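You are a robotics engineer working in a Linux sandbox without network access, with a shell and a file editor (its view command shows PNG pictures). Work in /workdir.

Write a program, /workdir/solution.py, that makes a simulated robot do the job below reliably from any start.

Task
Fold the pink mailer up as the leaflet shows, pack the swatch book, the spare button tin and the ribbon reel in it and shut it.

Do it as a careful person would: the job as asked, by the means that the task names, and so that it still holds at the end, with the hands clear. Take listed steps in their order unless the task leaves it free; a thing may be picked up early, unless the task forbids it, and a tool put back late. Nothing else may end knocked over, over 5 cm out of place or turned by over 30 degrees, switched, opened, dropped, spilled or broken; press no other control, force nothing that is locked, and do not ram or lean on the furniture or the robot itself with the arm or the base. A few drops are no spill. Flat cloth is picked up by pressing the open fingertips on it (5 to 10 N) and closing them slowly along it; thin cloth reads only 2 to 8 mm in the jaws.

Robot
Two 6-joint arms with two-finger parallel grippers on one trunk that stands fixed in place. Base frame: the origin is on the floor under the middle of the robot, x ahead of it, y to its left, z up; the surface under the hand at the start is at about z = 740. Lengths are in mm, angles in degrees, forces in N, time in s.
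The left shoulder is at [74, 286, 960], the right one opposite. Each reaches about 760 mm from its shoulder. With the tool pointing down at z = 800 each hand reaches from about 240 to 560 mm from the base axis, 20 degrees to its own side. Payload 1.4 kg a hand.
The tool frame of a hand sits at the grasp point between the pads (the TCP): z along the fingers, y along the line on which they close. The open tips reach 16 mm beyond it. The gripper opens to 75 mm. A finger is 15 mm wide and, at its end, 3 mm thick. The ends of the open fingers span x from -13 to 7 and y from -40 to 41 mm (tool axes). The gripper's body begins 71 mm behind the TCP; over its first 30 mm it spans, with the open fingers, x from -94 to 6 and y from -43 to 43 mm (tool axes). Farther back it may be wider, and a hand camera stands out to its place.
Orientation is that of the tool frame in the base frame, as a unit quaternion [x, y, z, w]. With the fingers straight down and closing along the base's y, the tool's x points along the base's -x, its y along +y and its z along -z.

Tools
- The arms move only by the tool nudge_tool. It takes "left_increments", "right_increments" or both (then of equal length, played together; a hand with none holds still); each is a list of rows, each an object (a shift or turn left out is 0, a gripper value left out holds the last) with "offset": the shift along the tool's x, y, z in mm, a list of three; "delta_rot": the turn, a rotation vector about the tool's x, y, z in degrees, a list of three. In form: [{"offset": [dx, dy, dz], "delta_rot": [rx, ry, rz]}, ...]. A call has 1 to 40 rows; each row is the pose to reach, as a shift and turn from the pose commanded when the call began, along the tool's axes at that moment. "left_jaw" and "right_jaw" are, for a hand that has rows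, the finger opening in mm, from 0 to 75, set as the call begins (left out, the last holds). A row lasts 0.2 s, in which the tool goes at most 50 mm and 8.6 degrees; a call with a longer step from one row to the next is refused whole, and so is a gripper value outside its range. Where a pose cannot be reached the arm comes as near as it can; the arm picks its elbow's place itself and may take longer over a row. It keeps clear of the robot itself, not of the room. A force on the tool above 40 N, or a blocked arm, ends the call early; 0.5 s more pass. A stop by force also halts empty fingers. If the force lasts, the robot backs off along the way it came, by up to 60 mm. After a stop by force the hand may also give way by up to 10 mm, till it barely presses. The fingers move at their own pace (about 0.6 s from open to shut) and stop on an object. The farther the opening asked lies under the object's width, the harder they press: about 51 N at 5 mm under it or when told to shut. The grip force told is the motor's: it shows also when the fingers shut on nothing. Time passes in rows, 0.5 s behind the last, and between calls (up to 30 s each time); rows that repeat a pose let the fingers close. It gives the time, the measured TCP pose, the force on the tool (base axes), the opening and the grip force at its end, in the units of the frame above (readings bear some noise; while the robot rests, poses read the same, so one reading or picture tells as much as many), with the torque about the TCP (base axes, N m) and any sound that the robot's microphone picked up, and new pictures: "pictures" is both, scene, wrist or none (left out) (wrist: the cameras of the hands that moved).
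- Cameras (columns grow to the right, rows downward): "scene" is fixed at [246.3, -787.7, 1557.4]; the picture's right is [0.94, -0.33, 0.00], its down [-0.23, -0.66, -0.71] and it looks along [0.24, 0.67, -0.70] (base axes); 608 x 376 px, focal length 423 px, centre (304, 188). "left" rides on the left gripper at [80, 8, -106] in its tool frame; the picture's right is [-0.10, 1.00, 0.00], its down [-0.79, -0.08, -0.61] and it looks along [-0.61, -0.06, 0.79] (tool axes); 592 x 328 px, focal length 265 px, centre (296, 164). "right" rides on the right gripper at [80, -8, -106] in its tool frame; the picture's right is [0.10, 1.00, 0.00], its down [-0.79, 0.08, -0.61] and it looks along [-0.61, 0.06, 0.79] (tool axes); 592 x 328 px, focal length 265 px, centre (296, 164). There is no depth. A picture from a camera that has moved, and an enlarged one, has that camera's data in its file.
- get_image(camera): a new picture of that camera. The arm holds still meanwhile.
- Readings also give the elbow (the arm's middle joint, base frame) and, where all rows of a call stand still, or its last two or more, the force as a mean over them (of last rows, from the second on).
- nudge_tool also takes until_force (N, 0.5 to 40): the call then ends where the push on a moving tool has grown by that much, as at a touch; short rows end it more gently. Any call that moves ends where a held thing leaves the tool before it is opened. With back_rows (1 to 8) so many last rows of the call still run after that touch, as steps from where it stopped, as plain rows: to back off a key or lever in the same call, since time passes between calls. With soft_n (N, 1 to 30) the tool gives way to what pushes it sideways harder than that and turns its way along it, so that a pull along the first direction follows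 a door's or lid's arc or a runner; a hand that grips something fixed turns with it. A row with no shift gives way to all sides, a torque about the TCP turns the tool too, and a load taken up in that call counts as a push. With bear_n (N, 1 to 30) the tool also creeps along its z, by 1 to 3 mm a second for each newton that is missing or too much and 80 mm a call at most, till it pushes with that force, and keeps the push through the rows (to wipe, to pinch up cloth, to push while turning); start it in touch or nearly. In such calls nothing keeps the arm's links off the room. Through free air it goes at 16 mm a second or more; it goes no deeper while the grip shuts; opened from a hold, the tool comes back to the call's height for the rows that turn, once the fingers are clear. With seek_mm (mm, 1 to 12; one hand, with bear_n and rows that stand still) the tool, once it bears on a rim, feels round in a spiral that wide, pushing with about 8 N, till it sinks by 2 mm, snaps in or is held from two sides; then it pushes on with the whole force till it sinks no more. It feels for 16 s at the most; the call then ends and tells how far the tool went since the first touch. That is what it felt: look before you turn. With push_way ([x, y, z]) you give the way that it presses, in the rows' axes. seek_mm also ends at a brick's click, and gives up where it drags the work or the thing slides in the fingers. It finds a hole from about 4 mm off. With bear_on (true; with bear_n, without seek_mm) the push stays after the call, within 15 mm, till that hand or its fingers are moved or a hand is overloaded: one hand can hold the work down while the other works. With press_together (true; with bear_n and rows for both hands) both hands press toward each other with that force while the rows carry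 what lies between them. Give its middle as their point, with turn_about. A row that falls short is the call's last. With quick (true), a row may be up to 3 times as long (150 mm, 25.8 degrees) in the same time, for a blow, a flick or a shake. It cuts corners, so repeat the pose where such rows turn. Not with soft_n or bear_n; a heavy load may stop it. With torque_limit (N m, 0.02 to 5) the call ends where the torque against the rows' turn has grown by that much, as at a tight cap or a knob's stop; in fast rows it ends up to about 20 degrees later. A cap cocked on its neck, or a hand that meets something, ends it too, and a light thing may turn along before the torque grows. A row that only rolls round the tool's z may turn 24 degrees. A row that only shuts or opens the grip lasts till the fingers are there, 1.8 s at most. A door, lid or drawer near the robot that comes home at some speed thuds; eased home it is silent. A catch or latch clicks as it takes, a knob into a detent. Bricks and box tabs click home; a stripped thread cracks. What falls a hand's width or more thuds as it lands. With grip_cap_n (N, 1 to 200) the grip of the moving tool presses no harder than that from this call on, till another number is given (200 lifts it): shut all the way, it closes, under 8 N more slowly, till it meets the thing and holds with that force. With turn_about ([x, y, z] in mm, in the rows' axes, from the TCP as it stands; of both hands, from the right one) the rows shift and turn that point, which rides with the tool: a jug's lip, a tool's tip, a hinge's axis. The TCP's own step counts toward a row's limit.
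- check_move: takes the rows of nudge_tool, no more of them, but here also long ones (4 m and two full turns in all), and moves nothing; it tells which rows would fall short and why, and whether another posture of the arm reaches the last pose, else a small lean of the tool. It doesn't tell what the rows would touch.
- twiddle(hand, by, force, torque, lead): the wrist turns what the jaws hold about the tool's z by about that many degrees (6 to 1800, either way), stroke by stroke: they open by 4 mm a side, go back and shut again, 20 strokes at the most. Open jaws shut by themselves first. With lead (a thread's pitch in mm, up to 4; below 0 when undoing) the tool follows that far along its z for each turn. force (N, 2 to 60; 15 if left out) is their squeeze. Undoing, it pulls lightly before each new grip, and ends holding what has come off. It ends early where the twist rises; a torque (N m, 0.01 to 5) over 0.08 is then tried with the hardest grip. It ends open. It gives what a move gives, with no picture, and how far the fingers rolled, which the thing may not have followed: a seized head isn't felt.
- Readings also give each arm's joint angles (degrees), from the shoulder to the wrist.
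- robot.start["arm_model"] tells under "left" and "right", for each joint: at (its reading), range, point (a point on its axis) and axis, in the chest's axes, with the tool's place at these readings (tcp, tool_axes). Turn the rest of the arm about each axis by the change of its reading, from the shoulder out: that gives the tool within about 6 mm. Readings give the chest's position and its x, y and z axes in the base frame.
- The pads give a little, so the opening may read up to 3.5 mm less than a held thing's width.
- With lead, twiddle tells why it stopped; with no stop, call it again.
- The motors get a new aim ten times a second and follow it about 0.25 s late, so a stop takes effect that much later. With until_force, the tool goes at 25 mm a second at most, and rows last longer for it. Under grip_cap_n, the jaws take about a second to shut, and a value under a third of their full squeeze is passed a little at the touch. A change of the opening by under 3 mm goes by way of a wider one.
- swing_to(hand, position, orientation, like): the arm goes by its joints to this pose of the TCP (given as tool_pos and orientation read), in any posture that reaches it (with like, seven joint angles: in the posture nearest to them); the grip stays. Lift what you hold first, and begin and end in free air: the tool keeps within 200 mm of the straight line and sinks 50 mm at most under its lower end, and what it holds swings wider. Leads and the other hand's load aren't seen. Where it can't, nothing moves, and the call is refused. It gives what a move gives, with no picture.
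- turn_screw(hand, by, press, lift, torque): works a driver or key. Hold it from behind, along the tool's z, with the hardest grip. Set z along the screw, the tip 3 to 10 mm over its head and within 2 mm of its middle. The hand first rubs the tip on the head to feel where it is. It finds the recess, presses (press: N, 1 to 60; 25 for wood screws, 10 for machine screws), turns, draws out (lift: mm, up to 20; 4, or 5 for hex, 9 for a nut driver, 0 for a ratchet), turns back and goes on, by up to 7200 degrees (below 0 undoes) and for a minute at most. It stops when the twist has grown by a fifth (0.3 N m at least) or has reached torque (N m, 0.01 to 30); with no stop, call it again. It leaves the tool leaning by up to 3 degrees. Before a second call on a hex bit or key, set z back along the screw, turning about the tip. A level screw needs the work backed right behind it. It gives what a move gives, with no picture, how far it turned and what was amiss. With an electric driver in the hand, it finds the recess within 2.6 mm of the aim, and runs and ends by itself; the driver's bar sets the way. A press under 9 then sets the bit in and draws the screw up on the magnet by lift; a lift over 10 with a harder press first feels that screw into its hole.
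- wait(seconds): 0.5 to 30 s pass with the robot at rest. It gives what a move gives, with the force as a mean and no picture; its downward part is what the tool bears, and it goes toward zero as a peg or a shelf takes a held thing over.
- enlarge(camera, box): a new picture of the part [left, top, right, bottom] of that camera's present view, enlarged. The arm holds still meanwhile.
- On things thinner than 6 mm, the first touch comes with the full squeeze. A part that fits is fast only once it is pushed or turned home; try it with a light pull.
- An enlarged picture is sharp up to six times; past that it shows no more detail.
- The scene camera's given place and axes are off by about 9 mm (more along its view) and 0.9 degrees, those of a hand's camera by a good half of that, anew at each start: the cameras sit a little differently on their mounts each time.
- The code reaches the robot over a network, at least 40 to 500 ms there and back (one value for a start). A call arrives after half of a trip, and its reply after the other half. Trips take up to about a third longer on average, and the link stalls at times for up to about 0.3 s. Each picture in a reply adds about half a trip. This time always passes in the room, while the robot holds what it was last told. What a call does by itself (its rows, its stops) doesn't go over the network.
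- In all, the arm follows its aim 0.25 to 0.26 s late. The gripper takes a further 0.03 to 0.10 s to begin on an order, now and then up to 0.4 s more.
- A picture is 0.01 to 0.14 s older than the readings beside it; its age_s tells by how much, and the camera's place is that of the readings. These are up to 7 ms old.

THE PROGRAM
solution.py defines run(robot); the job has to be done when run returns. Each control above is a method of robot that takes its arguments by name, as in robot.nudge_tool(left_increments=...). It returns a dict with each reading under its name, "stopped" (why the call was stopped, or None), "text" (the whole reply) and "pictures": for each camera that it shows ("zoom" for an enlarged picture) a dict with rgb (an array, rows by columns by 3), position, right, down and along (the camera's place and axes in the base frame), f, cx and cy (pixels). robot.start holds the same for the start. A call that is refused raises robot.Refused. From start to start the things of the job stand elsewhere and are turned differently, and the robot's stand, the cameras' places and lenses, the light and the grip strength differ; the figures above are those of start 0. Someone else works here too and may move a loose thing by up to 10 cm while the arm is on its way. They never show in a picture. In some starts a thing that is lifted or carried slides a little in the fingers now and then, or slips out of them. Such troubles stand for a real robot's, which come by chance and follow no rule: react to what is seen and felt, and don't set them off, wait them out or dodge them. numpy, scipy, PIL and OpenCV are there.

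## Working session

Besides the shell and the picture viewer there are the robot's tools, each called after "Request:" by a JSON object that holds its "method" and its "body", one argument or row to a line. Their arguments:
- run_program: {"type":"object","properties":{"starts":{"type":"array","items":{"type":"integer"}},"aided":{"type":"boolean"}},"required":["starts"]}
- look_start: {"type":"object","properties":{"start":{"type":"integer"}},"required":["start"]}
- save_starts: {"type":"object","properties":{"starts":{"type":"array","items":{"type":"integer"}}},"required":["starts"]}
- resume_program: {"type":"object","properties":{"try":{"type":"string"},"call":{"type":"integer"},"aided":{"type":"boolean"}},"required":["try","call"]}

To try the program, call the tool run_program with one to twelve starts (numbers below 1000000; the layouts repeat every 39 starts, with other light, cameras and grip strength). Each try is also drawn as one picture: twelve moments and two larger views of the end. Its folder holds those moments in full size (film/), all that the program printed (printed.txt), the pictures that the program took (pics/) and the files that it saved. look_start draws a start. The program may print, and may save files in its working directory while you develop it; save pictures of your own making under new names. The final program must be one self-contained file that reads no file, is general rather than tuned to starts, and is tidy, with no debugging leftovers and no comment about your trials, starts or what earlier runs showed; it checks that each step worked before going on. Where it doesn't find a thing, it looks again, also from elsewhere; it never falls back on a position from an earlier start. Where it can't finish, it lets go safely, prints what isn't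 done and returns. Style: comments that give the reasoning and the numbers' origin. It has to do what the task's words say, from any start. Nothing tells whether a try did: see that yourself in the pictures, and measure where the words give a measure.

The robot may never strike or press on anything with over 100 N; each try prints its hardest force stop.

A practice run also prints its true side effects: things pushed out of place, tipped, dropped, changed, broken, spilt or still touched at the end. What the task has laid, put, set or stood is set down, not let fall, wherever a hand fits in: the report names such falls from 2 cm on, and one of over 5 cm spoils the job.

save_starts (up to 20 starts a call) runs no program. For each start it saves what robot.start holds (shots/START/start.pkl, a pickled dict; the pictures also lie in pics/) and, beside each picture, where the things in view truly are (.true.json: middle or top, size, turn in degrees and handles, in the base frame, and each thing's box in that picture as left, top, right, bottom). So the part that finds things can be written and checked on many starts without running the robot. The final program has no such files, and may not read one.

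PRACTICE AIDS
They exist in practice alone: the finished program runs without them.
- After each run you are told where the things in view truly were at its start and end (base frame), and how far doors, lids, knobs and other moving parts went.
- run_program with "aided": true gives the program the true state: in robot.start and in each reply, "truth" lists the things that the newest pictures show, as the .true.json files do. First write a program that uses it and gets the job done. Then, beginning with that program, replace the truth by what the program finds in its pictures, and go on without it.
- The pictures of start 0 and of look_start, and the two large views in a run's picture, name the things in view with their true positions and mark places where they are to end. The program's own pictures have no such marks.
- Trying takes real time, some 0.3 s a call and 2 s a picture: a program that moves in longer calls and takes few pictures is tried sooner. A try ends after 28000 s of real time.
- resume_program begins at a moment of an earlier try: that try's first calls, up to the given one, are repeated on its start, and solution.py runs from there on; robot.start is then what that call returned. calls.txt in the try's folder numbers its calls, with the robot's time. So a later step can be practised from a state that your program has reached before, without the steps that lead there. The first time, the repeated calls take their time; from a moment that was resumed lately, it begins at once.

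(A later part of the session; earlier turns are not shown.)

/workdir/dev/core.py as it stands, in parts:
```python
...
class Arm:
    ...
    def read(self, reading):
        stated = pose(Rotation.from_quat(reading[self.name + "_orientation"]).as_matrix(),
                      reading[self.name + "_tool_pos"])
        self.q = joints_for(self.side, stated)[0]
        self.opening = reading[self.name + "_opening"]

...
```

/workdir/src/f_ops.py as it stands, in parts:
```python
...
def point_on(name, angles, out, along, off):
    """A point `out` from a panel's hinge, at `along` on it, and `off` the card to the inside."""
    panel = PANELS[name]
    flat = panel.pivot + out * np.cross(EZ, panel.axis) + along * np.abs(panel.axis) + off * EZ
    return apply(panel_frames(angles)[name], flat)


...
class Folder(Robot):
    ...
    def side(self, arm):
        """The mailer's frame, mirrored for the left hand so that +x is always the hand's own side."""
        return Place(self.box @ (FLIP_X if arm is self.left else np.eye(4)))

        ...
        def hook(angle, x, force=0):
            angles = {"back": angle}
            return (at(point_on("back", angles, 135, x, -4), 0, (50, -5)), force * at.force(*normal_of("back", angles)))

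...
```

```bash
cd /workdir; cat src/d_blank.py src/f_ops.py src/g_items.py
```

```text
# ---------------------------------------------------------------- the mailer

# The mailer's frame: origin in the middle of the floor's card, x to the right wall, y to the lid, z up.
# All measures are those of the die-cut blank, in mm.
TABLE = 740
CARD = 2.8
HALF_X, HALF_Y, HEIGHT = 93.2, 56.5, 73


class Panel:
    def __init__(self, parent, pivot, axis, outline):
        self.parent = parent
        self.pivot, self.axis = np.array([*pivot, 0.]), np.array([*axis, 0.])
        self.outline = np.array(outline, float)     # counter-clockwise, as it lies in the flat blank


def make_panels():
    def mirrored(half):
        return half + [(-x, y) for x, y in half[::-1]]

    panels = {
        "floor": Panel(None, (0, 0), (0, 0), mirrored([(93.2, -56.5), (93.2, 56.5)])),
        "front": Panel("floor", (0, -56.5), (-1, 0),
                       mirrored([(0.1, -118.3), (7.8, -121.5), (11, -129.3), (90.7, -129.3), (90.7, -56.5)])),
        "back": Panel("floor", (0, 56.5), (1, 0), mirrored([(90.6, 56.5), (90.6, 129.6)])),
        "lid": Panel("back", (0, 129.6), (1, 0), mirrored([(83, 129.6), (83, 239.2)])),
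        "tuck": Panel("lid", (0, 239.2), (1, 0), mirrored(
            [(77.7, 239.2), (77.7, 283.5), (76, 291.8), (71.3, 299), (64.2, 303.9), (55.8, 305.6)])),
    }
    ear = [(90, 59.8), (138.9, 59.8), (142.9, 63.8), (142.9, 111.5), (117.5, 125.7), (90, 127.4)]
    for end, sign in (("R", 1), ("L", -1)):
        for name, parent, outline in (
                ("back ear", "back", ear),
                ("front ear", "front", [(x, -y) for x, y in ear[::-1]]),
                ("outer", "floor", [(93.2, -56.3), (98.2, -57.9), (166.4, -57.9), (166.4, 57.9), (98.2, 57.9),
                                    (93.2, 56.3)]),
                ("top", "outer " + end, [(166.4, -53.9), (173.2, -53.9), (173.2, 53.9), (166.4, 53.9)]),
                ("inner", "top " + end, [(173.2, -53.9), (245, -50.6), (245, 50.6), (173.2, 53.9)]),
                ("wing", "lid", [(82, 132.2), (92.3, 133.6), (103.4, 137.6), (115.9, 145.4), (132.5, 161.1),
                                 (146.4, 178.5), (146.4, 210), (82, 232.8)])):
            panels[f"{name} {end}"] = Panel(parent, (sign * outline[0][0], 0), (0, -sign),
                                            [(sign * x, y) for x, y in outline][::sign])
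    return panels


PANELS = make_panels()
HINGES = [name for name in PANELS if name != "floor"]


def panel_frames(angles):
    """For each panel the map from its place in the flat blank to its place when folded by these angles."""
    frames = {"floor": np.eye(4)}
    for name in HINGES:
        panel = PANELS[name]
        frames[name] = frames[panel.parent] @ turn_about(panel.pivot, panel.axis * angles.get(name, 0))
    return frames


def box_pose(x, y, yaw):
    return pose(rot([0, 0, yaw]), [x, y, TABLE + CARD / 2])


# ---------------------------------------------------------------- handling the card

FLIP_Y = np.diag([1., -1, 1, 1])
FLIP_X = np.diag([-1., 1, 1, 1])


class Place:
    """A frame in which hand poses and forces are written. It may be mirrored, for the other side or hand."""

    def __init__(self, frame):
        self.frame = frame
        self.flip = FLIP_Y if np.linalg.det(frame) < 0 else np.eye(4)

    def __call__(self, tip, yaw=0, lean=(0, 0), finger=(0, 0)):
        """As hand_pose, but at yaw 0 the camera is on the -y side."""
        return self.frame @ hand_pose(tip, yaw + 90, lean, finger) @ self.flip

    def turned(self, tip, axes, finger):
        axes = axes @ rot([0, 0, 90]) @ DOWN
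        return self.frame @ pose(axes, np.asarray(tip, float) - axes @ [*finger, TIP]) @ self.flip

    def force(self, *force):
        return self.frame[:3, :3] @ np.array(force, float)

    def tip(self, arm, finger=(0, 0)):
        return apply(inverse(self.frame) @ arm.pose @ self.flip, [*finger, TIP])


def point_on(name, angles, out, along, off):
    """A point `out` from a panel's hinge, at `along` on it, and `off` the card to the inside."""
    panel = PANELS[name]
    flat = panel.pivot + out * np.cross(EZ, panel.axis) + along * np.abs(panel.axis) + off * EZ
    return apply(panel_frames(angles)[name], flat)


def normal_of(name, angles):
    return panel_frames(angles)[name][:3, 2]


class Folder(Robot):
    def hold(self, arm, at, spot, yaw, lean, force=14):
        """Press the card to the table with the shut fingers."""
        self.move(arm, at((*spot, 10), yaw, lean), jaw=0)
        self.move(arm, at((*spot, 1.5), yaw, lean), step=7, push=(0, 0, -force))

    def let_up(self, arm, height=20):
        """Take the push off before moving on, or the fingers would drag the card along."""
        self.move(arm, shifted(arm.target, 8 * EZ), step=10)
        self.move(arm, shifted(arm.target, (height - 8) * EZ))

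    def scoop(self, arm, at):
        """Work the outer finger under a flat flap. `at` has its origin on the edge, x pointing away from the card."""
        def hand(x, z, axes):
            return at.turned((x, 0, z), axes, (-6.5, -35))

        upright = rot([0, 6, 0])
        self.move(arm, hand(8, 20, upright), jaw=70)
        self.move(arm, hand(6, -1, upright), step=5, push=at.force(0, 0, -1.5))
        self.move(arm, (hand(-1, -1, upright), at.force(-3, 0, -1)), (hand(-1, 18, upright), at.force(-3, 0, 0.7)),
                  (hand(-1, 1, upright), at.force(-3, 0, 0)), step=3.5)
        corner = rot([0, 5, 0]) @ rot([-1, 0, 0]) @ rot([0, 0, 4])
        self.move(arm, hand(4, 2, upright), (hand(4, -1, corner), at.force(0, 0, -1.5)), step=5)
        self.move(arm, hand(-1, -1, corner), step=4, push=at.force(-4, 0, -1))
        spun = rot([18, 0, 0]) @ corner
        turned = rot([0, 0, -14]) @ spun
        laid = rot([0, 37, 0]) @ turned
        self.move(arm, *(hand(-1, 14, axes) for axes in (corner, spun, turned, laid)), step=4, turn=4,
                  push=at.force(-4, 0, 0.7))
        self.move(arm, hand(-17, 14, laid), step=5, push=at.force(-1, 0, 0.5))

    def edge(self, arm, x, y, facing):
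        """The place for scooping at this point of the outline; the left hand works as the right one's mirror."""
        return Place(self.box @ pose(rot([0, 0, facing]), (x, y, 0)) @ (FLIP_Y if arm is self.left else np.eye(4)))

    def raise_back(self):
        at, left, right = Place(self.box), self.left, self.right
        self.swing(right, at((0, -25, 70), -90, (0, -55)))
        self.hold(right, at, (0, -25), -90, (0, -55), 20)
        edge = self.edge(left, -20, 305.6, 90)
        self.swing(left, edge.turned((8, 0, 80), rot([0, 6, 0]), (-6.5, -35)))
        self.scoop(left, edge)
        self.see((0, 150, 30), 300)

        def arc(angle, out=228):
            return at(point_on("back", {"back": angle}, out, -20, -1.5), -90,
                      (np.interp(angle, [5, 30], [-10, -25]), np.interp(angle, [5, 30], [42, 30])), (0, 35))

        self.move(left, *((arc(angle), 1.2 * at.force(*normal_of("back", {"back": angle})))
                          for angle in range(10, 131, 10)), step=14)
        self.see((0, 50, 100), 300)
        self.move(left, *(arc(angle) for angle in range(120, 59, -10)), arc(50, 240), arc(48, 275), step=20)
        self.see((0, 100, 100), 300)

    def crease_back(self):
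        at, left, right = Place(self.box), self.left, self.right
        self.let_up(right, 12)
        self.hold(right, at, (0, -50), -90, (0, -55))

        def nose(angle, out, lean, force=0):
            angles = {"back": angle}
            return (at(point_on("back", angles, out, 0, -4), -90, (np.interp(out, [80, 220], [-12, -28]), lean)),
                    force * at.force(*normal_of("back", angles)))

        self.move(left, nose(45, 265, 38), jaw=0)
        self.move(left, nose(45, 215, 42), nose(70, 205, 42), nose(85, 160, 42, 0.4), nose(95, 110, 38, 1),
                  nose(110, 70, 30, 2), nose(125, 60, 22, 3), nose(137, 60, 15, 3), step=12)
        self.see((0, 0, 60), 300)
        last = nose(147, 60, 15, 8)
        self.move(left, last, step=4)
        self.see((0, 0, 60), 300)
        self.press_on(left, last[0], 14)
        self.see((0, 0, 60), 300)
        self.move(left, nose(125, 62, 22), nose(100, 70, 35), nose(70, 85, 52), step=12)
        self.see((0, 0, 60), 300)

    def on_lid(self, angle, out=225):
        return Place(self.box)(point_on("back", {"back": angle}, out, -20, 4), -90, (-30, 5))

    def tilt_up(self):
        at, left, right = Place(self.box), self.left, self.right
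        self.let_up(right)
        self.move(right, at((40, -150, 60), -90, (0, -50)))
        self.move(left, at((-20, 150, 200), -90, (-30, 30)), self.on_lid(68, 285), self.on_lid(100, 285), self.on_lid(100))
        self.move(left, *(self.on_lid(angle) for angle in (90, 80, 70, 60, 52, 46)), step=14)
        self.see((0, 0, 60), 300)

    def raise_front(self):
        left, right = self.left, self.right

        def hand(angle, tilt=0, out=50):
            frame = turn_about(PANELS["back"].pivot, (-tilt, 0, 0))
            tip = point_on("front", {"front": angle}, out, 22 + (50 - out) / 2, 0)
            return Place(self.box).turned(apply(frame, tip),
                                          rot([90 - angle - tilt, 0, 0]) @ rot([0, -25, 0]) @ rot([0, 0, -90]), (0, 0))

        self.move(right, hand(10, 20, 95), jaw=75)
        self.move(right, hand(10, 20), step=12)
        self.grip(right, 0)
        self.see((0, 0, 60), 300)
        self.move(left, self.on_lid(60), self.on_lid(70, 285))
        self.move(right, hand(25, 10), hand(45, 1), step=8, turn=4)
        self.box = box_pose(395, 90, -5)
        self.move(right, hand(60, 1), step=10)
        self.move(right, *(hand(angle) for angle in range(75, 106, 15)), turn=5, push=(0, 0, -3))
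        self.see((0, 0, 60), 300)
        self.move(right, *(hand(angle) for angle in (90, 70, 52)))
        self.grip(right, 30)
        self.move(right, hand(52, 0, 100))
        self.see((0, 0, 60), 300)

    def crease_front(self):
        at, left, right = Place(self.box), self.left, self.right

        def nose(angle, force=0, out=56):
            angles = {"front": angle}
            return (at(point_on("front", angles, out, -30, -4), -90, (0, -50)),
                    force * at.force(*normal_of("front", angles)))

        self.move(right, nose(30, 0, 100), jaw=0)
        self.move(left, self.on_lid(95, 280), at((-55, 20, 110), -90, (-10, 0)))
        self.hold(left, at, (-55, 30), -90, (-10, 0), 18)
        self.see((0, 0, 60), 300)
        self.move(right, nose(30), nose(45), nose(60, 1), nose(80, 2), nose(95, 3), step=8)
        self.see((0, -50, 30))
        self.move(right, nose(110, 3), nose(125, 3), nose(137, 3), step=8)
        self.see((0, -50, 30))
        self.move(right, nose(158, 13, 54), step=4)
        self.see((0, -50, 30))
        self.move(right, nose(125), nose(100), nose(70, 0, 70), step=12)
        self.see((0, -50, 30))

    def side(self, arm):
        """The mailer's frame, mirrored for the left hand so that +x is always the hand's own side."""
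        return Place(self.box @ (FLIP_X if arm is self.left else np.eye(4)))

    def handle(self, arm, up=0):
        return self.side(arm)((30, -56.5, 50 + up), 90, (28, 0))

    def take_handle(self, arm):
        self.move(arm, self.handle(arm, 45), jaw=45)
        self.move(arm, self.handle(arm), step=10)
        self.grip(arm, 0)

    def bring_round(self):
        at, left, right = Place(self.box), self.left, self.right
        self.move(right, at((-30, -160, 90), -90, (0, -40)))
        self.park(right)
        self.let_up(left, 90)
        self.take_handle(left)
        for place in ((385, 150, -20), (370, 185, -45), (375, 150, -70), (390, 70, -90), (390, 0, -90)):
            self.box = box_pose(*place)
            self.move(left, self.handle(left, 1), step=15, turn=4)
        self.move(left, self.handle(left), push=(0, 0, -12), step=7)
        self.see()

    def fold_back_ear(self, arm):
        at = self.side(arm)

        def nose(angle, force=0, out=32):
            angles = {"back": np.interp(angle, [90, 170], [88, 62]), "back ear R": angle}
            lean = np.interp(angle, [40, 155], [46, 22]), np.interp(angle, [0, 80], [-15, -29])
            return (at(point_on("back ear R", angles, out, 74, -4), -22, lean),
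                    force * at.force(*normal_of("back ear R", angles)))

        self.swing(arm, at((190, 40, 90), -22, (46, -15)))
        self.move(arm, at((175, 105, 22), -22, (46, -15)), jaw=0)
        self.move(arm, at((125, 100, 18), -22, (46, -15)), step=12)
        self.see((90, 0, 30), 150)
        self.move(arm, nose(0, 1), nose(20, 2), nose(40, 2), step=6)
        self.see((90, 0, 30), 150)
        self.move(arm, *(nose(angle, 1.5) for angle in (60, 80, 100, 120)), step=8)
        self.see((90, 0, 30), 150)
        self.move(arm, nose(140, 2), nose(160, 2.5), nose(175, 3), step=8)
        self.see((90, 0, 30), 150)
        self.move(arm, *(nose(angle) for angle in (140, 110, 70)), at((160, 20, 60), -22, (35, -20)), step=12)
        self.see((90, 0, 30), 150)

    def fold_front_ear(self, arm):
        at = self.side(arm)

        def nose(angle, force=0, out=38):
            angles = {"front": 90, "front ear R": angle}
            return (at(point_on("front ear R", angles, out, -98.5, -4), 95, (32, 12)),
                    force * at.force(*normal_of("front ear R", angles)))

        self.move(arm, at((185, -40, 90), 40, (32, 0)), at((165, -85, 50), 95, (32, 12)), nose(-30, 0, 45))
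        self.move(arm, nose(0, 1), *(nose(angle, 2) for angle in range(20, 161, 20)), step=7)
        self.see((90, 0, 30), 150)
        self.move(arm, *(nose(angle) for angle in (130, 100, 60)), at((160, -30, 90), 95, (32, 12)), step=12)

    def draw_lid(self, arm):
        at = self.side(arm)

        def hook(angle, x, force=0):
            angles = {"back": angle}
            return (at(point_on("back", angles, 135, x, -4), 0, (50, -5)), force * at.force(*normal_of("back", angles)))

        self.move(arm, at((185, -20, 100), 30, (40, 0)), hook(80, 175), hook(55, 175), hook(55, 125))
        self.move(arm, hook(75, 125), hook(95, 125, 0.5), step=12)
        self.see((90, 0, 30), 150)
        self.move(arm, hook(78, 125), hook(76, 175), step=8)
        self.see((90, 0, 30), 150)

    def roll_side(self, arm):
        at, other = self.side(arm), self.left if arm is self.right else self.right

        def nose(outer, top, out, lean, jaw=0, force=0):
            angles = {"outer R": outer, "top R": top}
            return (at(point_on("top R", angles, out, -35, -2), 0, (lean, 0), (0, -jaw / 2 - 2)),
                    force * at.force(*normal_of("top R", angles)))

        self.move(arm, at((230, -20, 80), 0, (50, 0)), at((275, -35, 12), 0, (52, 0)), jaw=0)
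        self.move(other, self.handle(other), self.handle(other, 32), step=8)
        self.move(arm, at((226, -35, 8), 0, (52, 0)), step=10)
        self.see((90, 0, 30), 200)
        self.move(other, self.handle(other), step=8)
        self.move(other, self.handle(other), push=(0, 0, -12), step=7)
        self.see((90, 0, 30), 200)
        self.move(arm, *(nose(angle, 0, 58, 50, 0, 1.3) for angle in (15, 30, 45, 60)), step=10)
        self.see((90, 0, 30), 200)
        self.move(arm, nose(60, 0, 58, 45, 52, 1), jaw=52, step=12)
        self.move(arm, nose(75, 0, 56, 40, 52, 1), nose(90, 5, 54, 35, 52, 1.5), step=10)
        self.see((90, 0, 30), 200)
        self.move(arm, nose(90, 25, 52, 28, 52, 3), nose(90, 50, 50, 18, 52, 3), step=8)
        self.see((90, 0, 30), 200)
        self.move(arm, nose(90, 75, 46, 6, 52, 3), nose(90, 95, 45, 0, 52, 3), step=8)
        self.see((90, 0, 30), 200)
        self.ckpt("flat")
        self.roll_down(arm)

    def roll_down(self, arm):
        at = self.side(arm)

        def fork(x, z, jaw, force=0):
            return at((x, -35, z), 0, (0, 0), (0, jaw / 2)), (0, 0, -force)

        self.move(arm, fork(99, 62, 52, 2), fork(94, 52, 52, 2), fork(94, 35, 52, 2), step=6)
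        self.see((90, 0, 30), 200)
        self.move(arm, fork(94, 14, 52, 1), step=6)
        self.see((90, 0, 30), 200)
        self.move(arm, fork(94, 14, 30), jaw=30, step=6)
        self.see((90, 0, 30), 200)
        self.move(arm, fork(94, 14, 10), jaw=0, step=6, rest=3)
        self.see((90, 0, 30), 200)
        self.grip(arm, 30)
        self.move(arm, fork(105, 100, 30))
        self.see((90, 0, 30), 200)


# ---------------------------------------------------------------- the three things

class Thing:
    def __init__(self, name, hand, length, width):
        self.name, self.hand, self.length, self.width = name, hand, length, width
        self.round = length == width
        self.place = None                   # its frame on the table, x along its length

    def gap(self, points):
        """How far these points lie outside its outline, seen from above."""
        local = np.abs(apply(inverse(self.place), points)[:, :2])
        if self.round:
            return np.hypot(*local.T) - self.width / 2
        return np.hypot(*np.maximum(local - [self.length / 2, self.width / 2], 0).T)


def lying(x, y, yaw=0, z=TABLE):
    return pose(rot([0, 0, yaw]), [x, y, z])


def grasp_of(yaw, lean):
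    """The hand in a thing's frame. It leans to its camera's side only, so that both fingertips stay level."""
    return hand_pose((0, 0, 3 + lean / 10), yaw, (-lean * cosd(yaw), -lean * sind(yaw)))


class Packer(Folder):
    def choose_grasp(self, arm, thing):
        others = [other for other in self.things if other is not thing and other.place is not None]
        prints = np.array([[x, y * (thing.width / 2 + 9), TIP] for x in (-20, -7, 6) for y in (-1, 1)])

        def merit(choice):
            hand = thing.place @ grasp_of(*choice)
            free = min([other.gap(apply(hand, prints)).min() for other in others] + [15])
            room = min(arm.room(hand), arm.room(shifted(hand, 35 * EZ)), 12)
            return min(free, room * 2) + 0.3 * (free + room) - choice[1] / 5

        return max(((yaw, lean) for yaw in range(0, 360, 15 if thing.round else 180) for lean in (0, 12, 24, 36)),
                   key=merit)

    def take(self, thing):
        arm = self.arms[thing.hand]
        for _ in range(6):
            self.find_thing(arm, thing)
            grasp = grasp_of(*self.choose_grasp(arm, thing))
            seen = thing.place
            self.swing(arm, shifted(seen @ grasp, 60 * EZ))
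            self.move(arm, shifted(seen @ grasp, 26 * EZ), jaw=thing.width + 18)
            if not self.see_thing(arm, thing) or distance(seen, thing.place)[0] > 8:
                self.rise(arm, 60)
                continue
            hand = thing.place @ grasp
            self.move(arm, shifted(hand, 22 * EZ), hand, step=6)
            if arm.pose[2, 3] < hand[2, 3] + 5:
                self.grip(arm, 0, grip_cap_n=25)
                if abs(arm.opening - thing.width + 1) < 4:
                    return arm, grasp
                self.move(arm, shifted(hand, 3 * EZ), jaw=75)
            self.rise(arm, 60)
        raise Trouble(f"the {thing.name} could not be picked up")

    def set_aside(self, thing, x, y):
        arm, grasp = self.take(thing)
        yaw = max(range(0, 360, 15), key=lambda yaw: min(arm.room(lying(x, y, yaw) @ grasp), 15)
                  - distance(lying(x, y, yaw), thing.place)[1] / 50)
        goal = lying(x, y, yaw)
        self.move(arm, shifted(thing.place @ grasp, 24 * EZ), step=10)
        self.move(arm, shifted(goal @ grasp, 24 * EZ))
        self.move(arm, goal @ grasp, step=7)
        self.grip(arm, thing.width + 18, grip_cap_n=200)
        self.rise(arm, 60)
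        thing.place = goal
```

```bash
cd /workdir; cat dev/exp.py dev/dry.py dev/t1.py dev/viz.py dev/plan.py dev/show.py dev/lg.sh dev/build.py
```

```text
from core import *
import core,harness,pickle,os
from harness import say
class DB(Packer):
    """dev robot: logs every move"""
    def play(s,rows,jaws=None,rest=0,**o):
        try: Robot.play(s,rows,jaws,rest,**o)
        finally:
            r=s.robot.log[s.robot.n]
            for a in set(rows)|set(jaws or {}):
                Mi=inverse(s.box) if getattr(s,"box",None) is not None else np.eye(4)
                say(f"[{s.robot.n}] {getattr(s,"tag","")} {a.name[0]} tip{apply(Mi,a.tip)} off{Mi[:3,:3]@(a.tip-apply(a.target,[0,0,TIP]))} F{Mi[:3,:3]@a.force()} Fr{Mi[:3,:3]@np.array(r[a.name+'_wrist_force'])} o{a.opening}",r['stopped'] or '',*s.sounds);s.sounds.clear()
    def W(s,tip,yaw=0,lean=(0,0),finger=(0,0)):
        """hand pose in the mailer frame (yaw 0: camera to the front)"""
        return s.M@hand_pose(tip,yaw+90,lean,finger)
    def F(s,*f): return s.M[:3,:3]@np.array(f,float)
    def see(s,p=(0,0,30),w=230,*cams):
        c=s.scene;d=apply(s.box,p)-c['position'];z=d@c['along']
        u=c['cx']+c['f']*(d@c['right'])/z;v=c['cy']+c['f']*(d@c['down'])/z;k=w*c['f']/z
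        s.call('enlarge',camera='scene',box=[int(x) for x in(max(0,u-k),max(0,v-k*.62),min(608,u+k),min(376,v+k*.62))]);n0=s.robot.n
        for cam in cams: s.call('get_image',camera=cam)
        T=s.robot.truth
        m=T['']
        say(f'   SEE {n0}: box',m['centre'],m['yaw'],m['tilt'],{k.replace('right ','R').replace('left ','L').replace(' wall',''):round(v['now']) for k,v in T.items() if 'now' in v and v['n']>=n0 and abs(v['now'])>.6})
    def zoom(s,arm,p,w=50):
        u=apply(inverse(camera_mount(arm.side,arm.errors)),p);u=u[:2]/u[2]*264.8+[296,164]
        return s.call('enlarge',camera=arm.name,box=[int(u[0]-w),int(u[1]-w*.55),int(u[0]+w),int(u[1]+w*.55)])
    def trueM(s):
        T=s.robot.truth;n=T['']['n']
        LOC={'right outer wall':(93.2,0),'left outer wall':(-93.2,0),'front wall':(0,-56.5),'back wall':(0,56.5)}
        a=[0j];b=[complex(*T['']['centre'][:2])];ys=[]
        for k,v in LOC.items():
            if k in T and T[k]['n']==n: a.append(complex(*v));b.append(complex(*T[k]['pivot'][:2]))
        a=np.array(a);b=np.array(b);r=np.vdot(a-a.mean(),b-b.mean())+1e4*np.exp(1j*np.radians(T['']['yaw']));r/=abs(r);c=b.mean()-r*a.mean()
        s.M=box_pose(c.real,c.imag,np.degrees(np.angle(r)));s.box=s.M;return s.M
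    def true_things(s):
        if not hasattr(s,'things'): s.things=[Thing('swatch book','left',85,52),Thing('spare button tin','right',46,46),Thing('ribbon reel','right',48,48)]
        for t in s.things:
            v=s.robot.truth.get(t.name)
            if v: t.place=lying(*v['centre'][:2],0 if t.round else v['yaw'])
    def find_thing(s,arm,thing): s.true_things()
    def see_thing(s,arm,thing): s.call('get_image',camera=arm.name);s.true_things();return True
    def ckpt(s,name):
        r=s.robot;s.robot=None;pickle.dump((r.n,s,r.truth),open(f'ck_{name}.pkl','wb'));s.robot=r;say('CKPT',name,r.n);print('CKPT',name,r.n)
def begin(robot,ck=None):
    if ck is None:
        B=DB(harness.Proxy(robot));B.scene={k:v for k,v in robot.start['pictures']['scene'].items() if k!='rgb'};return B
    import glob
    n,B,tr=pickle.load(open(sorted(glob.glob(f'/workdir/runs/{ck[0]:03d}_*/ck_{ck[1]}.pkl'))[-1],'rb'));B.robot=harness.Proxy(robot,n);B.robot.truth=tr;B.left=B.arms['left'];B.right=B.arms['right']
    for a in B.arms.values(): a.push=getattr(a,'push',np.zeros(3))
    return B

def main(go,ck):
    def run(robot):
        B=begin(robot,ck);B.box=getattr(B,"box",getattr(B,"M",None))
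        try: go(B)
        except Trouble as e: say('TROUBLE',e);print('TROUBLE',e);B.see()
        finally: B.robot.save()
    return run
"""kinematic dry run: reach, stand, leaflet, table, hand-hand"""
from plan import *
import core,sys
Top=[c for c in vars(core).values() if isinstance(c,type) and issubclass(c,Robot)][-1]
class Dry(Top):
    def __init__(s,box,ang=None):
        s.arms={}
        for n,sd in SIDES.items():
            T=hand_pose([330,400*sd,930],-35*sd);s.arms[n]=Arm(n,{n+'_orientation':Rotation.from_matrix(T[:3,:3]).as_quat(),n+'_tool_pos':T[:3,3],n+'_opening':0})
        s.left,s.right=s.arms['left'],s.arms['right'];s.box=box;s.sounds=[];s.angles=dict(ang or {});s.k=0;s.ims=[];s.state=None;s.rows=0;s.card=False
    def line(s,arm,stations,step=25,turn=6,push=(0,0,0)):
        out=[];last=arm.target
        for st in stations:
            g=st[0] if isinstance(st,tuple) else st;far,an=distance(last,g);n=max(1,int(max(far/25,an/8))+1)
            for t in np.arange(1,n+1)/n: out.append((between(last,g,t),np.array(st[1] if isinstance(st,tuple) else push,float)))
            last=g
        s.bad=[(arm.room(T,F),apply(inverse(s.box),apply(T,[0,0,TIP])),arm.solve(T)[0]) for T,F in out]
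        return [b[2] for b in s.bad]
    def swing(s,arm,goal,**o):
        q=arm.solve(goal)[0];n=int(abs(q-arm.goal).max()/5)+1;s.play({arm:[arm.goal+(q-arm.goal)*(k+1)/n for k in range(n)]},swing=True)
    def play(s,rows,jaws=None,rest=0,swing=False,**o):
        s.k+=1;fr=sys._getframe();
        while fr.f_code.co_name in('play','move','swing','grip','rise','park','hold','press_on'): fr=fr.f_back
        for a,j in (jaws or {}).items(): a.jaw=a.opening=j
        for a,path in rows.items():
            b=s.left if a is s.right else s.right;ot=cKDTree(np.concatenate(list(arm_cloud(b.side,b.q,b.jaw).values())));w={}
            for q in path:
                T=chain(a.side,q)[0];cl=arm_cloud(a.side,q,a.jaw);P=np.concatenate(list(cl.values()));tip=apply(inverse(s.box),apply(T,[0,0,TIP])).round()
                c={'room':(a.room(T) if swing else 99,8),'other':(ot.query(P[::3],distance_upper_bound=50)[0].min(),20),'leaflet':(room_gap(cl)[1],15),'table':(min(v[:,2].min() for k,v in cl.items() if k[:3] not in('tip','fin'))-TABLE,10)}
                if swing or s.card:
                    for k,v in clear(cl,s.box,s.angles,() if swing else ('',),15).items():
                        if swing or k[0][:3]!='fin' or v<1: c['/'.join(k)]=(v,12 if k[0][:3]!='fin' or swing else 1)
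                for k,(v,lim) in c.items():
                    if v<lim and v<w.get(k,(99,))[0]: w[k]=(round(v),tip)
            if not swing and hasattr(s,'bad'):
                m=min(s.bad,key=lambda t:t[0])
                if m[0]<8: w['room']=(round(m[0]),m[1].round(),m[2].round())
                del s.bad
            if w: print(f'{fr.f_code.co_name}:{fr.f_lineno} {a.name[0]}',*[f'{k} {v[0]}@{v[1]}'+(f' q{v[2]}' if len(v)>2 else '') for k,v in sorted(w.items(),key=lambda t:t[1][0])[:4]])
            a.goal=a.aim=a.q=path[-1]
    def press_on(s,*a,**k): return True
    def see(s,*a): pass
    def ckpt(s,*a): pass
    def snap(s,view=(200,35)): s.ims.append(draw([(a.side,a.q,a.jaw) for a in s.arms.values()],s.box,s.angles,view,size=(310,250),scale=.5,label=str(len(s.ims))))
from dry import *
D=Dry(box_pose(390,0,-90),{'back':68,'front':88});D.move(D.left,D.handle(D.left),jaw=3);D.card=True;R=D.right
D.fold_back_ear(R);D.angles['back ear R']=90;D.fold_front_ear(R);D.angles['front ear R']=90;D.card=False;D.draw_lid(R);D.roll_side(R)
"""offline shapes, clearances, drawing"""
from core import *
from scipy.spatial import ConvexHull,cKDTree
def box(x,y,z): return np.array([[a,b,c] for a in x for b in y for c in z],float)
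def cyl(p,q,r,r2=None,n=12):
    p,q=np.array(p,float),np.array(q,float);d=unit(q-p);u=unit(np.cross(d,EX if abs(d[0])<.8 else EY));v=np.cross(d,u);t=np.linspace(0,2*np.pi,n,endpoint=False)[:,None]
    c=np.cos(t)*u+np.sin(t)*v;return np.r_[p+r*c,q+(r2 or r)*c]
def hand_parts(side,jaw):
    P={}
    for s in(1,-1):
        j=jaw/2
        a=[[x,s*(j+t*k),z] for z,x0,t in((16,-6.5,2.2),(-14,-33,7.5)) for x in(x0,6) for k in(0,1)]
        b=[[x,s*(j+t*k),z] for z,x0,t in((-14,-33,7.5),(-64,-77,22),(-71,-80,22)) for x in(x0,6) for k in(0,1)]
        P['tip%+d'%s]=np.array(a);P['fin%+d'%s]=np.array(b)
    P['rail']=box((-88,0),(-43,43),(-71,-90))
    P['body']=cyl((-44,0,-85),(-44,0,-135),36)
    P['knuckle']=box((-75,-12),(-32,32),(-135,-196))
    X=camera_mount(side,np.zeros(35));P['cam']=apply(X,box((-14,14),(-14,14),(-26,2)))
    P['stalk']=cyl((-10,0,-106),apply(X,[0,0,-12]),6,n=6)
    return P
def arm_parts(side,q,jaw,errors=None):
    T,at,ax=chain(side,q);C=np.eye(4) if errors is None else true_pose(side,q,errors)@inverse(T)
    P={k:apply(C@T,v) for k,v in hand_parts(side,jaw).items()}
    P['wristlink']=apply(C,cyl(at[3],at[4],30));P['wristmotor']=apply(C,cyl(at[3]-35*ax[3],at[3]+35*ax[3],33))
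    P['kmotor']=apply(C,cyl(at[4]-25*ax[4],at[4]+70*ax[4]*-side*-1,32))
    fd=rot([0,0,-side*q[0]])@rot([0,q[1]+q[2]-90,0])
    P['fore']=cyl(at[2]+60*fd[:,2],at[3],32);P['elbow']=cyl(at[2]-40*ax[2],at[2]+40*ax[2],45);P['upper']=cyl(at[1],at[2],36)
    return P
def surface(v,step=6):
    h=ConvexHull(v,qhull_options='QJ');out=[v]
    for t in h.simplices:
        a,b,c=v[t];n=int(max(np.linalg.norm(a-b),np.linalg.norm(a-c),np.linalg.norm(c-b))/step)+1
        i,j=np.mgrid[0:n+1,0:n+1];m=i+j<=n;out.append(a+(b-a)*i[m][:,None]/n+(c-a)*j[m][:,None]/n)
    p=np.concatenate(out);_,k=np.unique(np.round(p/(step*.7)),axis=0,return_index=True);return np.r_[v,p[k]]
_c={}
def arm_cloud(side,q,jaw):
    key=(side,round(jaw))
    if key not in _c: _c[key]={k:surface(v,3 if k[:3] in('tip','fin') else 7) for k,v in hand_parts(side,jaw).items()}
    T,at,ax=chain(side,q);P={k:apply(T,v) for k,v in _c[key].items()}
    def tube(p,q_,r,n): 
        c=cyl(p,q_,r);return np.concatenate([c[:12]+(c[12:]-c[:12])*t for t in np.linspace(0,1,n)])
    fd=rot([0,0,-side*q[0]])@rot([0,q[1]+q[2]-90,0])
    P['wristlink']=np.r_[tube(at[3],at[4],30,6),tube(at[3]-35*ax[3],at[3]+35*ax[3],33,5),tube(at[4]-25*ax[4],at[4]+70*ax[4]*side,32,7)]
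    P['fore']=tube(at[2]+60*fd[:,2],at[3],32,18)
    return P
def poly_dist(poly,p):
    a=poly[:,None];e=np.roll(poly,-1,0)[:,None]-a;d=p[None,:,:2]-a
    t=np.clip((d*e).sum(-1)/(e*e).sum(-1),0,1);o=np.linalg.norm(d-t[...,None]*e,axis=-1).min(0)
    b=a+e;ins=(((a[...,1]>p[:,1])!=(b[...,1]>p[:,1]))&(p[:,0]<e[...,0]*(p[:,1]-a[...,1])/(e[...,1]+1e-12)+a[...,0])).sum(0)%2==1
    return np.hypot(np.where(ins,0,o),p[:,2])-CARD/2
def clear(cloud,M,ang,skip=(),lim=15):
    """{(part,panel):gap} below lim"""
    F=panel_frames(ang);out={}
    for k,p in cloud.items():
        z=p[:,2].min()-TABLE
        if z<lim and not k.startswith('tip'): out[k,'table']=z
        for n,pan in PANELS.items():
            if k.startswith('tip') and any(n.startswith(s) for s in skip): continue
            l=apply(inverse(M@F[n]),p);l=l[abs(l[:,2])<lim+2]
            if len(l):
                d=poly_dist(pan.outline,l).min()
                if d<lim: out[k,n]=d
    return out
def apart(a,b):
    t=cKDTree(np.concatenate(list(b.values())));r={k:t.query(v)[0].min() for k,v in a.items()};k=min(r,key=r.get);return r[k],k
def mailer_parts(M,ang):
    F=panel_frames(ang);return {n:apply(M@F[n],np.c_[p.outline,np.zeros(len(p.outline))]) for n,p in PANELS.items()}
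def draw(arms,M,ang,view=(-60,30),centre=None,size=(420,320),scale=.6,label=''):
    """z-buffered orthographic view; view=(azimuth of the eye, elevation)"""
    az,el=view;e=np.array([cosd(el)*cosd(az),cosd(el)*sind(az),sind(el)]);r=unit(np.cross(EZ,e));u=np.cross(e,r)
    c=M[:3,3]+[0,0,90] if centre is None else np.array(centre);W,H=size
    im=np.full((H,W,3),235,'u1');zb=np.full((H,W),-1e9);Y,X=np.mgrid[0:H,0:W]
    def face(v,col,edge=False):
        p=np.c_[(v-c)@r*scale+W/2,H/2-(v-c)@u*scale,(v-c)@e];m=np.zeros((H,W),'u1');pp=np.round(p[:,:2]*8).astype('i4');cv2.fillPoly(m,[pp],1,shift=3)
        n=np.cross(v-v.mean(0),np.roll(v,-1,0)-v.mean(0)).sum(0);n/=np.linalg.norm(n)+1e-9
        if edge: cv2.polylines(m,[pp],True,2,shift=3)
        k=np.nonzero(m)
        if not len(k[0]): return
        A=np.linalg.lstsq(np.c_[p[:,:2],np.ones(len(p))],p[:,2],rcond=None)[0];z=np.clip(A[0]*k[1]+A[1]*k[0]+A[2],p[:,2].min(),p[:,2].max());ok=z>zb[k]
        k=(k[0][ok],k[1][ok]);zb[k]=z[ok];im[k]=np.array(col)*(.55+.45*abs(n@unit(e+.6*u+.3*r)))*np.where(m[k]==2,.5,1)[:,None]
    face(np.array([[185,-600,739],[850,-600,739],[850,650,739],[185,650,739.]]),(215,185,140))
    for n,v in mailer_parts(M,ang).items(): face(v,(245,150,175),True)
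    for side,q,jaw in arms:
        for k,v in arm_parts(side,q,jaw).items():
            for t in ConvexHull(v,qhull_options='QJ').simplices: face(v[t],(110,130,200) if side>0 else (110,180,120))
    cv2.putText(im,label,(3,13),0,.45,(0,0,0));return im
def sheet(ims,cols=4,out='/workdir/dev/a.png'):
    ims=ims+[ims[0]*0]*(-len(ims)%cols);cv2.imwrite(out,np.vstack([np.hstack(ims[i:i+cols]) for i in range(0,len(ims),cols)])[...,::-1])
from viz import *
np.set_printoptions(precision=1,suppress=True,linewidth=200)
def W(M,tip,yaw=0,lean=(0,0),finger=(0,0)): return M@hand_pose(tip,yaw+90,lean,finger)
def room_gap(cl):
    """gap to platform and to the nearest leaflet"""
    p=np.concatenate([v for k,v in cl.items() if k!='fore'])
    g=np.hypot(np.maximum(p[:,0]-150,0),np.maximum(p[:,2]-850,0)).min()
    d=np.maximum(((510-p[:,0])*.85+(p[:,2]-740)*.53),p[:,1]+20)
    return g,d.min()
def score(side,T,M,ang,jaw=0,skip=(),other=None,full=False,cap=20):
    q,room=joints_for(side,T)
    if room<3 and not full: return room-50
    cl=arm_cloud(side,q,jaw)
    c=clear(cl,M,ang,skip,cap)
    # fingers near the tip may be close to card by design
    c={k:(v*2.5 if k[0].startswith('fin') else v*4+8 if k[0].startswith('tip') else v) for k,v in c.items()}
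    g,l=room_gap(cl);c['body','']=g-25;c['leaflet','']=l;c['room','']=room*1.5
    if other is not None: c['other','']=other.query(np.concatenate(list(cl.values()))[::3],distance_upper_bound=60)[0].min()
    if full: return q,{f'{k[0]}/{k[1]}':int(v) for k,v in sorted(c.items(),key=lambda t:t[1])[:4] if v<cap+10}
    return min(cap,min(c.values()))
def tree(side,T,jaw):
    return cKDTree(np.concatenate(list(arm_cloud(side,joints_for(side,T)[0],jaw).values())))
def search(side,M,way,n=500,other=None,yaws=(-180,180),maxlean=70,seed=0,w=.06,cap=20):
    """way: list of (tip, ang, jaw, finger, skip). returns the best orientation path"""
    rng=np.random.default_rng(seed)
    O=np.c_[rng.uniform(*yaws,n*3),rng.uniform(-maxlean,maxlean,(n*3,2))];O=O[np.hypot(O[:,1],O[:,2])<maxlean][:n]
    f=lambda i,o:score(side,W(M,way[i][0],o[0],o[1:],way[i][3]),M,way[i][1],way[i][2],way[i][4],other,cap=cap)
    cand=[]
    for i in range(len(way)):
        s=np.array([f(i,o) for o in O]);k=np.argsort(-s)[:40];cand.append((O[k],s[k]))
    dist=lambda a,b:np.linalg.norm(a[:,None]-b[None],axis=-1)
    def dp(cand):
        cost=-cand[0][1];back=[]
        for (a,_),(b,s) in zip(cand,cand[1:]):
            t=cost[:,None]+w*dist(a,b)+.002*dist(a,b)**2;back.append(t.argmin(0));cost=t.min(0)-s+3*np.maximum(0,8-s)
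        k=[cost.argmin()]
        for b in back[::-1]: k.append(b[k[-1]])
        return [cand[i][0][j] for i,j in enumerate(k[::-1])]
    for sd in(14,9,5):
        best=dp(cand);new=[]
        for i in range(len(way)):
            nb=best[max(0,i-1):i+2];o=np.r_[nb,[np.mean(nb,0)],best[i]+rng.normal(0,sd,(30,3)),np.mean(nb,0)+rng.normal(0,sd,(15,3))].round();new.append((o,np.array([f(i,x) for x in o])))
        cand=new
    best=dp(cand)
    for i,o in enumerate(best): print(i,np.round(way[i][0]),o,score(side,W(M,way[i][0],o[0],o[1:],way[i][3]),M,way[i][1],way[i][2],way[i][4],other,True)[1])
    return best
def on(name,ang,r,along,off):
    """point on a panel: r from its hinge, `along` the hinge (blank coordinate), off along its inner normal"""
    p=PANELS[name];out=np.cross(EZ,p.axis);pt=p.pivot+r*out+abs(p.axis)*along+off*EZ
    return apply(panel_frames(ang)[name],pt)
if __name__=='__main__':
    for yaw,lean,xs in((0,(0,0),(230,)),(0,(-30,0),(350,320)),(0,(-45,0),(350,320)),(90,(-30,0),(290,260)),(90,(-45,0),(320,290)),(90,(-60,0),(380,350)),(-45,(-30,-30),(320,290))):
        print(yaw,lean,[round(room_gap(arm_cloud(-1,joints_for(-1,hand_pose([x,0,760],yaw,lean))[0],0))[0]) for x in xs])
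def chk(side,M,tip,o,ang,jaw=0,skip=(),other=None,finger=(0,0)):
    q,c=score(side,W(M,tip,o[0],o[1:],finger),M,ang,jaw,skip,other,True);print(np.round(tip),o,c);return (side,q,jaw)
# show.py run idx:cam ... -> dev/a.png
import sys,pickle,glob
from PIL import Image,ImageDraw
def grid(ims,names,out,cols=3,scale=1):
    w=int(max(i.width for i in ims)*scale);h=int(max(i.height for i in ims)*scale)
    W=Image.new('RGB',(w*min(cols,len(ims)),h*((len(ims)+cols-1)//cols)))
    for i,(im,f) in enumerate(zip(ims,names)):
        im=im.resize((int(im.width*scale),int(im.height*scale)),Image.LANCZOS)
        ImageDraw.Draw(im).text((3,3),f,fill=(255,255,0))
        W.paste(im,(w*(i%cols),h*(i//cols)))
    W.save(out)
def rundir(r): return sorted(glob.glob(f'/workdir/runs/{int(r):03d}_*'))[-1] if r!='l' else sorted(glob.glob('/workdir/runs/*'),key=lambda f:int(f.split('/')[-1].split('_')[0]))[-1]
if __name__=='__main__':
    a=sys.argv[1:];cols=3;sc=1
    while a[0].startswith('-'):
        if a[0]=='-c': cols=int(a[1])
        if a[0]=='-s': sc=float(a[1])
        a=a[2:]
    L=pickle.load(open(rundir(a[0])+'/log.pkl','rb'))
    ims=[];names=[]
    L=L if isinstance(L,dict) else dict(enumerate(L))
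    sel=a[1:] or [str(i) for i in list(L)[1:]]
    for x in sel:
        i,_,c=x.partition(':')
        rng=range(int(i.split('-')[0]),int(i.split('-')[-1])+1)
        for i in rng:
          if i in L:
            for k,p in (L[i].get('pictures') or {}).items():
                if k.startswith(c): ims.append(Image.fromarray(p['rgb']));names.append(f'{i} {k}')
    grid(ims,names,'/workdir/dev/a.png',cols,sc); print(names)
#!/bin/sh
# last log: SEE lines with n preceding
f=$(sh /workdir/dev/rp.sh)/log.txt
if [ "$1" = a ]; then cut -c1-150 $f; else grep -B${1:-1} -v '^\[' $f | grep -v '^--' | cut -c1-150; fi
import glob
open('/workdir/dev/core.py','w').write(''.join(open(f).read() for f in sorted(glob.glob('/workdir/src/*.py'))))
```

View /workdir/start0/pics/000_scene.png

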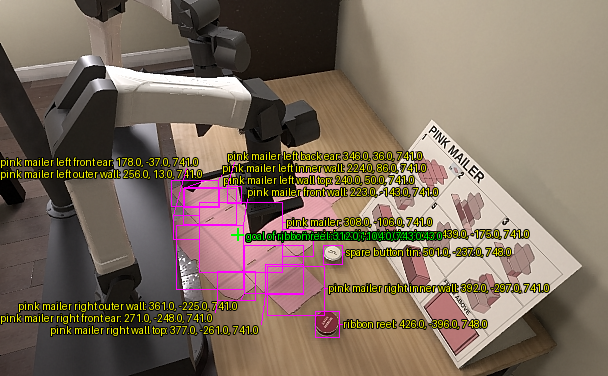

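```bash
cd /workdir; python3 dev/build.py; cd dev; time python3 t1.py; cat harness.py; cat ../runs/045_start16/log.txt | tail -30 | cut -c1-170
```

```text
fold_back_ear:615 r leaflet -6@[175. 105.  22.]
fold_back_ear:616 r leaflet -6@[158. 103.  21.]
fold_back_ear:618 r fin+1/back ear R -1@[124.  81.  18.] fin-1/back ear R 0@[124.  81.  18.] leaflet 12@[124.  81.  18.]
fold_back_ear:622 r rail/wing R 7@[58. 59. 19.] rail/lid 11@[58. 59. 19.] cam/front 11@[58. 59. 19.]
draw_lid:647 r leaflet -11@[125. 137. 108.]
draw_lid:648 r leaflet 12@[125. 116. 119.]
roll_side:673 r other 1@[ 30. -35. 116.]
roll_side:675 r other 0@[ 25. -35. 103.]
roll_down:686 r other 0@[ 41. -35.  69.]
"""dev harness: logging + checkpoints"""
import pickle,os,sys,glob,time
import numpy as np
from PIL import Image
np.set_printoptions(precision=1,suppress=True,linewidth=220)
def say(*a):
    with open('log.txt','a') as f: print(*a,file=f)
class Proxy:
    def __init__(s,robot,n=0):
        s._r=robot;s.start=robot.start;s.Refused=robot.Refused;s.n=n;s.log={n:robot.start};s.truth={};s._take(robot.start);s.hook=None
    def _take(s,r):
        for x in r.get('truth') or []: s.truth[x['name'].replace('pink mailer','').strip()]=dict(x,n=s.n)
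    def __getattr__(s,name):
        if name.startswith('_'): raise AttributeError(name)
        def f(**k):
            r=getattr(s._r,name)(**k);s.n+=1;s.log[s.n]=dict(r,tool=name);s._take(r)
            return r
        return f
    def save(s): pickle.dump(s.log,open('log.pkl','wb'))
[165]  l tip[-30.3 -56.8  50.8] off[-0.3 -0.3  0.8] F[ 0.2  0.1 -0.7] Fr[-0.   0.2  0.3] o44.9 
[166]  l tip[-30.2 -55.4  48.9] off[-0.2  1.1 -1.1] F[-0.2 -0.   0.3] Fr[0.3 0.4 0.3] o2.5 
[167]  l tip[-30.7 -58.6  50.2] off[-0.7 -2.1 -0.8] F[-0.3  0.3  0.8] Fr[ 1.7 -0.9 -0.4] o2.5 
[168]  l tip[-29.3 -57.2  50.8] off[ 0.7 -0.7 -0.3] F[-0.4  0.   0.8] Fr[ 1.  -0.7 -1.1] o2.5 
[169]  l tip[-28.3 -55.4  50.5] off[ 1.7  1.1 -0.5] F[-0.3 -0.1  0.7] Fr[-0.4 -1.3  0.7] o2.5 
[170]  l tip[-31.6 -53.   51.3] off[-1.6  3.5  0.3] F[ 0.3 -0.2 -0.6] Fr[-1.6 -1.6 -0.4] o2.5 
[171]  l tip[-31.8 -54.4  50. ] off[-1.8  2.1 -1. ] F[-0.1 -0.3 -0. ] Fr[-1.1  0.1 -0.1] o2.5 
[172]  l tip[-34.1 -55.3  47.1] off[-0.3  5.8 -0.5] F[ -0.1  -0.5 -10.5] Fr[-0.9  0.2 13.2] o2.5 
   SEE 173: box [392.0, 4.0, 742.0] -89.0 0 {'Lfront ear': -11, 'front': 90, 'Lback ear': -8, 'back': 69, 'lid': -1, 'Rfront ear': -11}
CKPT C 173
[174]  r tip[191.6  38.3  89.5] off[ 1.6 -1.7 -0.5] F[-0.3  0.3 -0. ] Fr[ 0.3 -0.4  0.4] o0.0 
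[175]  r tip[171.9  90.6  27.6] off[1.9 0.6 2.6] F[-0.9  1.  -0.3] Fr[-0.4 -1.1  1.4] o0.0 
[176]  r tip[133.7  90.6  19. ] off[5.  1.5 0.2] F[-1.5  0.3 -0.4] Fr[2.6 1.1 0.9] o0.0 
   SEE 177: box [392.0, 4.0, 741.0] -89.0 0 {'Lfront ear': -11, 'front': 90, 'Lback ear': -8, 'back': 69, 'Rfront ear': -11, 'Rback ear': -11}
[178]  r tip[118.5  16.6  16.2] off[ -4.7 -18.   -4.6] F[-0.5 -0.5  0.3] Fr[ 0.1  0.1 -0.1] o0.0 
   SEE 179: box [392.0, 4.0, 742.0] -89.0 0 {'Lfront ear': -11, 'front': 90, 'Lback ear': -8, 'back': 83, 'Rfront ear': -11, 'Rback ear': 21}
[180]  r tip[67.5 31.5 33.7] off[-6.   6.5  6.3] F[ 0.3 -0.1  0. ] Fr[ 0.3 -0.4 -1. ] o0.0 
   SEE 181: box [392.0, 4.0, 742.0] -89.0 0 {'Lfront ear': -11, 'front': 90, 'back': 80, 'lid': -1, 'Rfront ear': -11, 'Rback ear': 21}
[182]  r tip[51.5 57.4 32.4] off[-2.3 12.6  8.6] F[-0.2  0.3 -0.8] Fr[0.6 0.4 0.4] o0.0 
   SEE 183: box [392.0, 4.0, 742.0] -89.0 0 {'Lfront ear': -11, 'front': 90, 'Lback ear': -8, 'back': 71, 'lid': -1, 'Rfront ear': -11, 'Rlid wing': -1, 'Rback ear': 21}
[184]  r tip[158.8   0.9  71.4] off[-1.2  0.9  1.3] F[ 0.1 -0.   0.6] Fr[ 0.4  1.9 -1. ] o0.0 
   SEE 185: box [392.0, 4.0, 742.0] -89.0 0 {'Lfront ear': -10, 'front': 90, 'Lback ear': -8, 'back': 71, 'Rfront ear': -11, 'Rlid wing': -1, 'Rback ear': 21}
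[186]  r tip[128.3 -81.9  43.1] off[1.3 0.6 1.1] F[-0.8  0.1 -1.7] Fr[ 0.5 -1.1  1.1] o0.0 
[187]  r tip[116.5 -24.8  46.6] off[-6.7  9.   4.5] F[-0.7  1.7 -0.2] Fr[ 0.4 -2.9  0.5] o0.0 
   SEE 188: box [392.0, 4.0, 742.0] -89.0 0 {'Lfront ear': -10, 'front': 90, 'Lback ear': -8, 'back': 71, 'Rfront ear': 54, 'Rlid wing': -1, 'Rback ear': 21}
[189]  r tip[ 56.3 -45.   40.7] off[ 1.2 -8.4 -1.3] F[-0.1 -0.9  0.6] Fr[2.2 0.3 0. ] o0.0 
   SEE 190: box [392.0, 4.0, 742.0] -89.0 0 {'Lfront ear': -10, 'front': 90, 'Lback ear': -8, 'back': 71, 'Rfront ear': 172, 'Rback ear': 21}
[191]  r tip[159.5 -31.5  89.5] off[-0.5 -1.5 -0.5] F[-0.  -0.   0.1] Fr[-0.4 -1.1 -0.5] o0.0 
   SEE 192: box [392.0, 4.0, 742.0] -89.0 0 {'Lfront ear': -10, 'front': 90, 'Lback ear': -8, 'back': 71, 'Rfront ear': 91, 'Rlid wing': -1, 'Rback ear': 21}
CKPT earsR 192
real	0m1.876s
user	0m1.983s
sys	0m0.075s
```

```bash
cd /workdir; python3 - <<'E'
import re
p='src/f_ops.py';s=open(p).read()
s=s.replace("return self.side(arm)((30, -56.5, 50 + up), 90, (28, 0))","return self.side(arm)((48, -56.5, 50 + up), 90, (33, 0))")
s=s.replace("at((175, 105, 22), -22, (46, -15)), jaw=0","at((170, 90, 22), -22, (46, -15)), jaw=0")
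s=s.replace("""return (at(point_on("back", angles, 135, x, -4), 0, (50, -5)), force""","""return (at(point_on("back", angles, 135, x, -4), -60, (50, -5)), force""")
s=s.replace("at((185, -20, 100), 30, (40, 0)), hook(80, 175), hook(55, 175), hook(55, 125))","at((185, -20, 100), 0, (40, 0)), hook(80, 175), hook(57, 170), hook(57, 125))")
open(p,'w').write(s)
E
python3 dev/build.py; cd dev; python3 t1.py
```

```text
fold_back_ear:615 r leaflet 6@[170.  90.  22.]
fold_back_ear:616 r leaflet -4@[125. 100.  18.]
fold_back_ear:618 r fin+1/back ear R -1@[123.  81.  18.] fin-1/back ear R 0@[123.  81.  18.] leaflet 12@[123.  81.  18.]
fold_back_ear:622 r rail/wing R 7@[58. 59. 19.] rail/lid 11@[58. 59. 19.] cam/front 11@[58. 59. 19.]
draw_lid:647 r leaflet -6@[170. 133. 111.]
roll_side:675 r other 1@[ 20. -35.  71.]
roll_down:686 r other 20@[ 41. -35.  69.]
```

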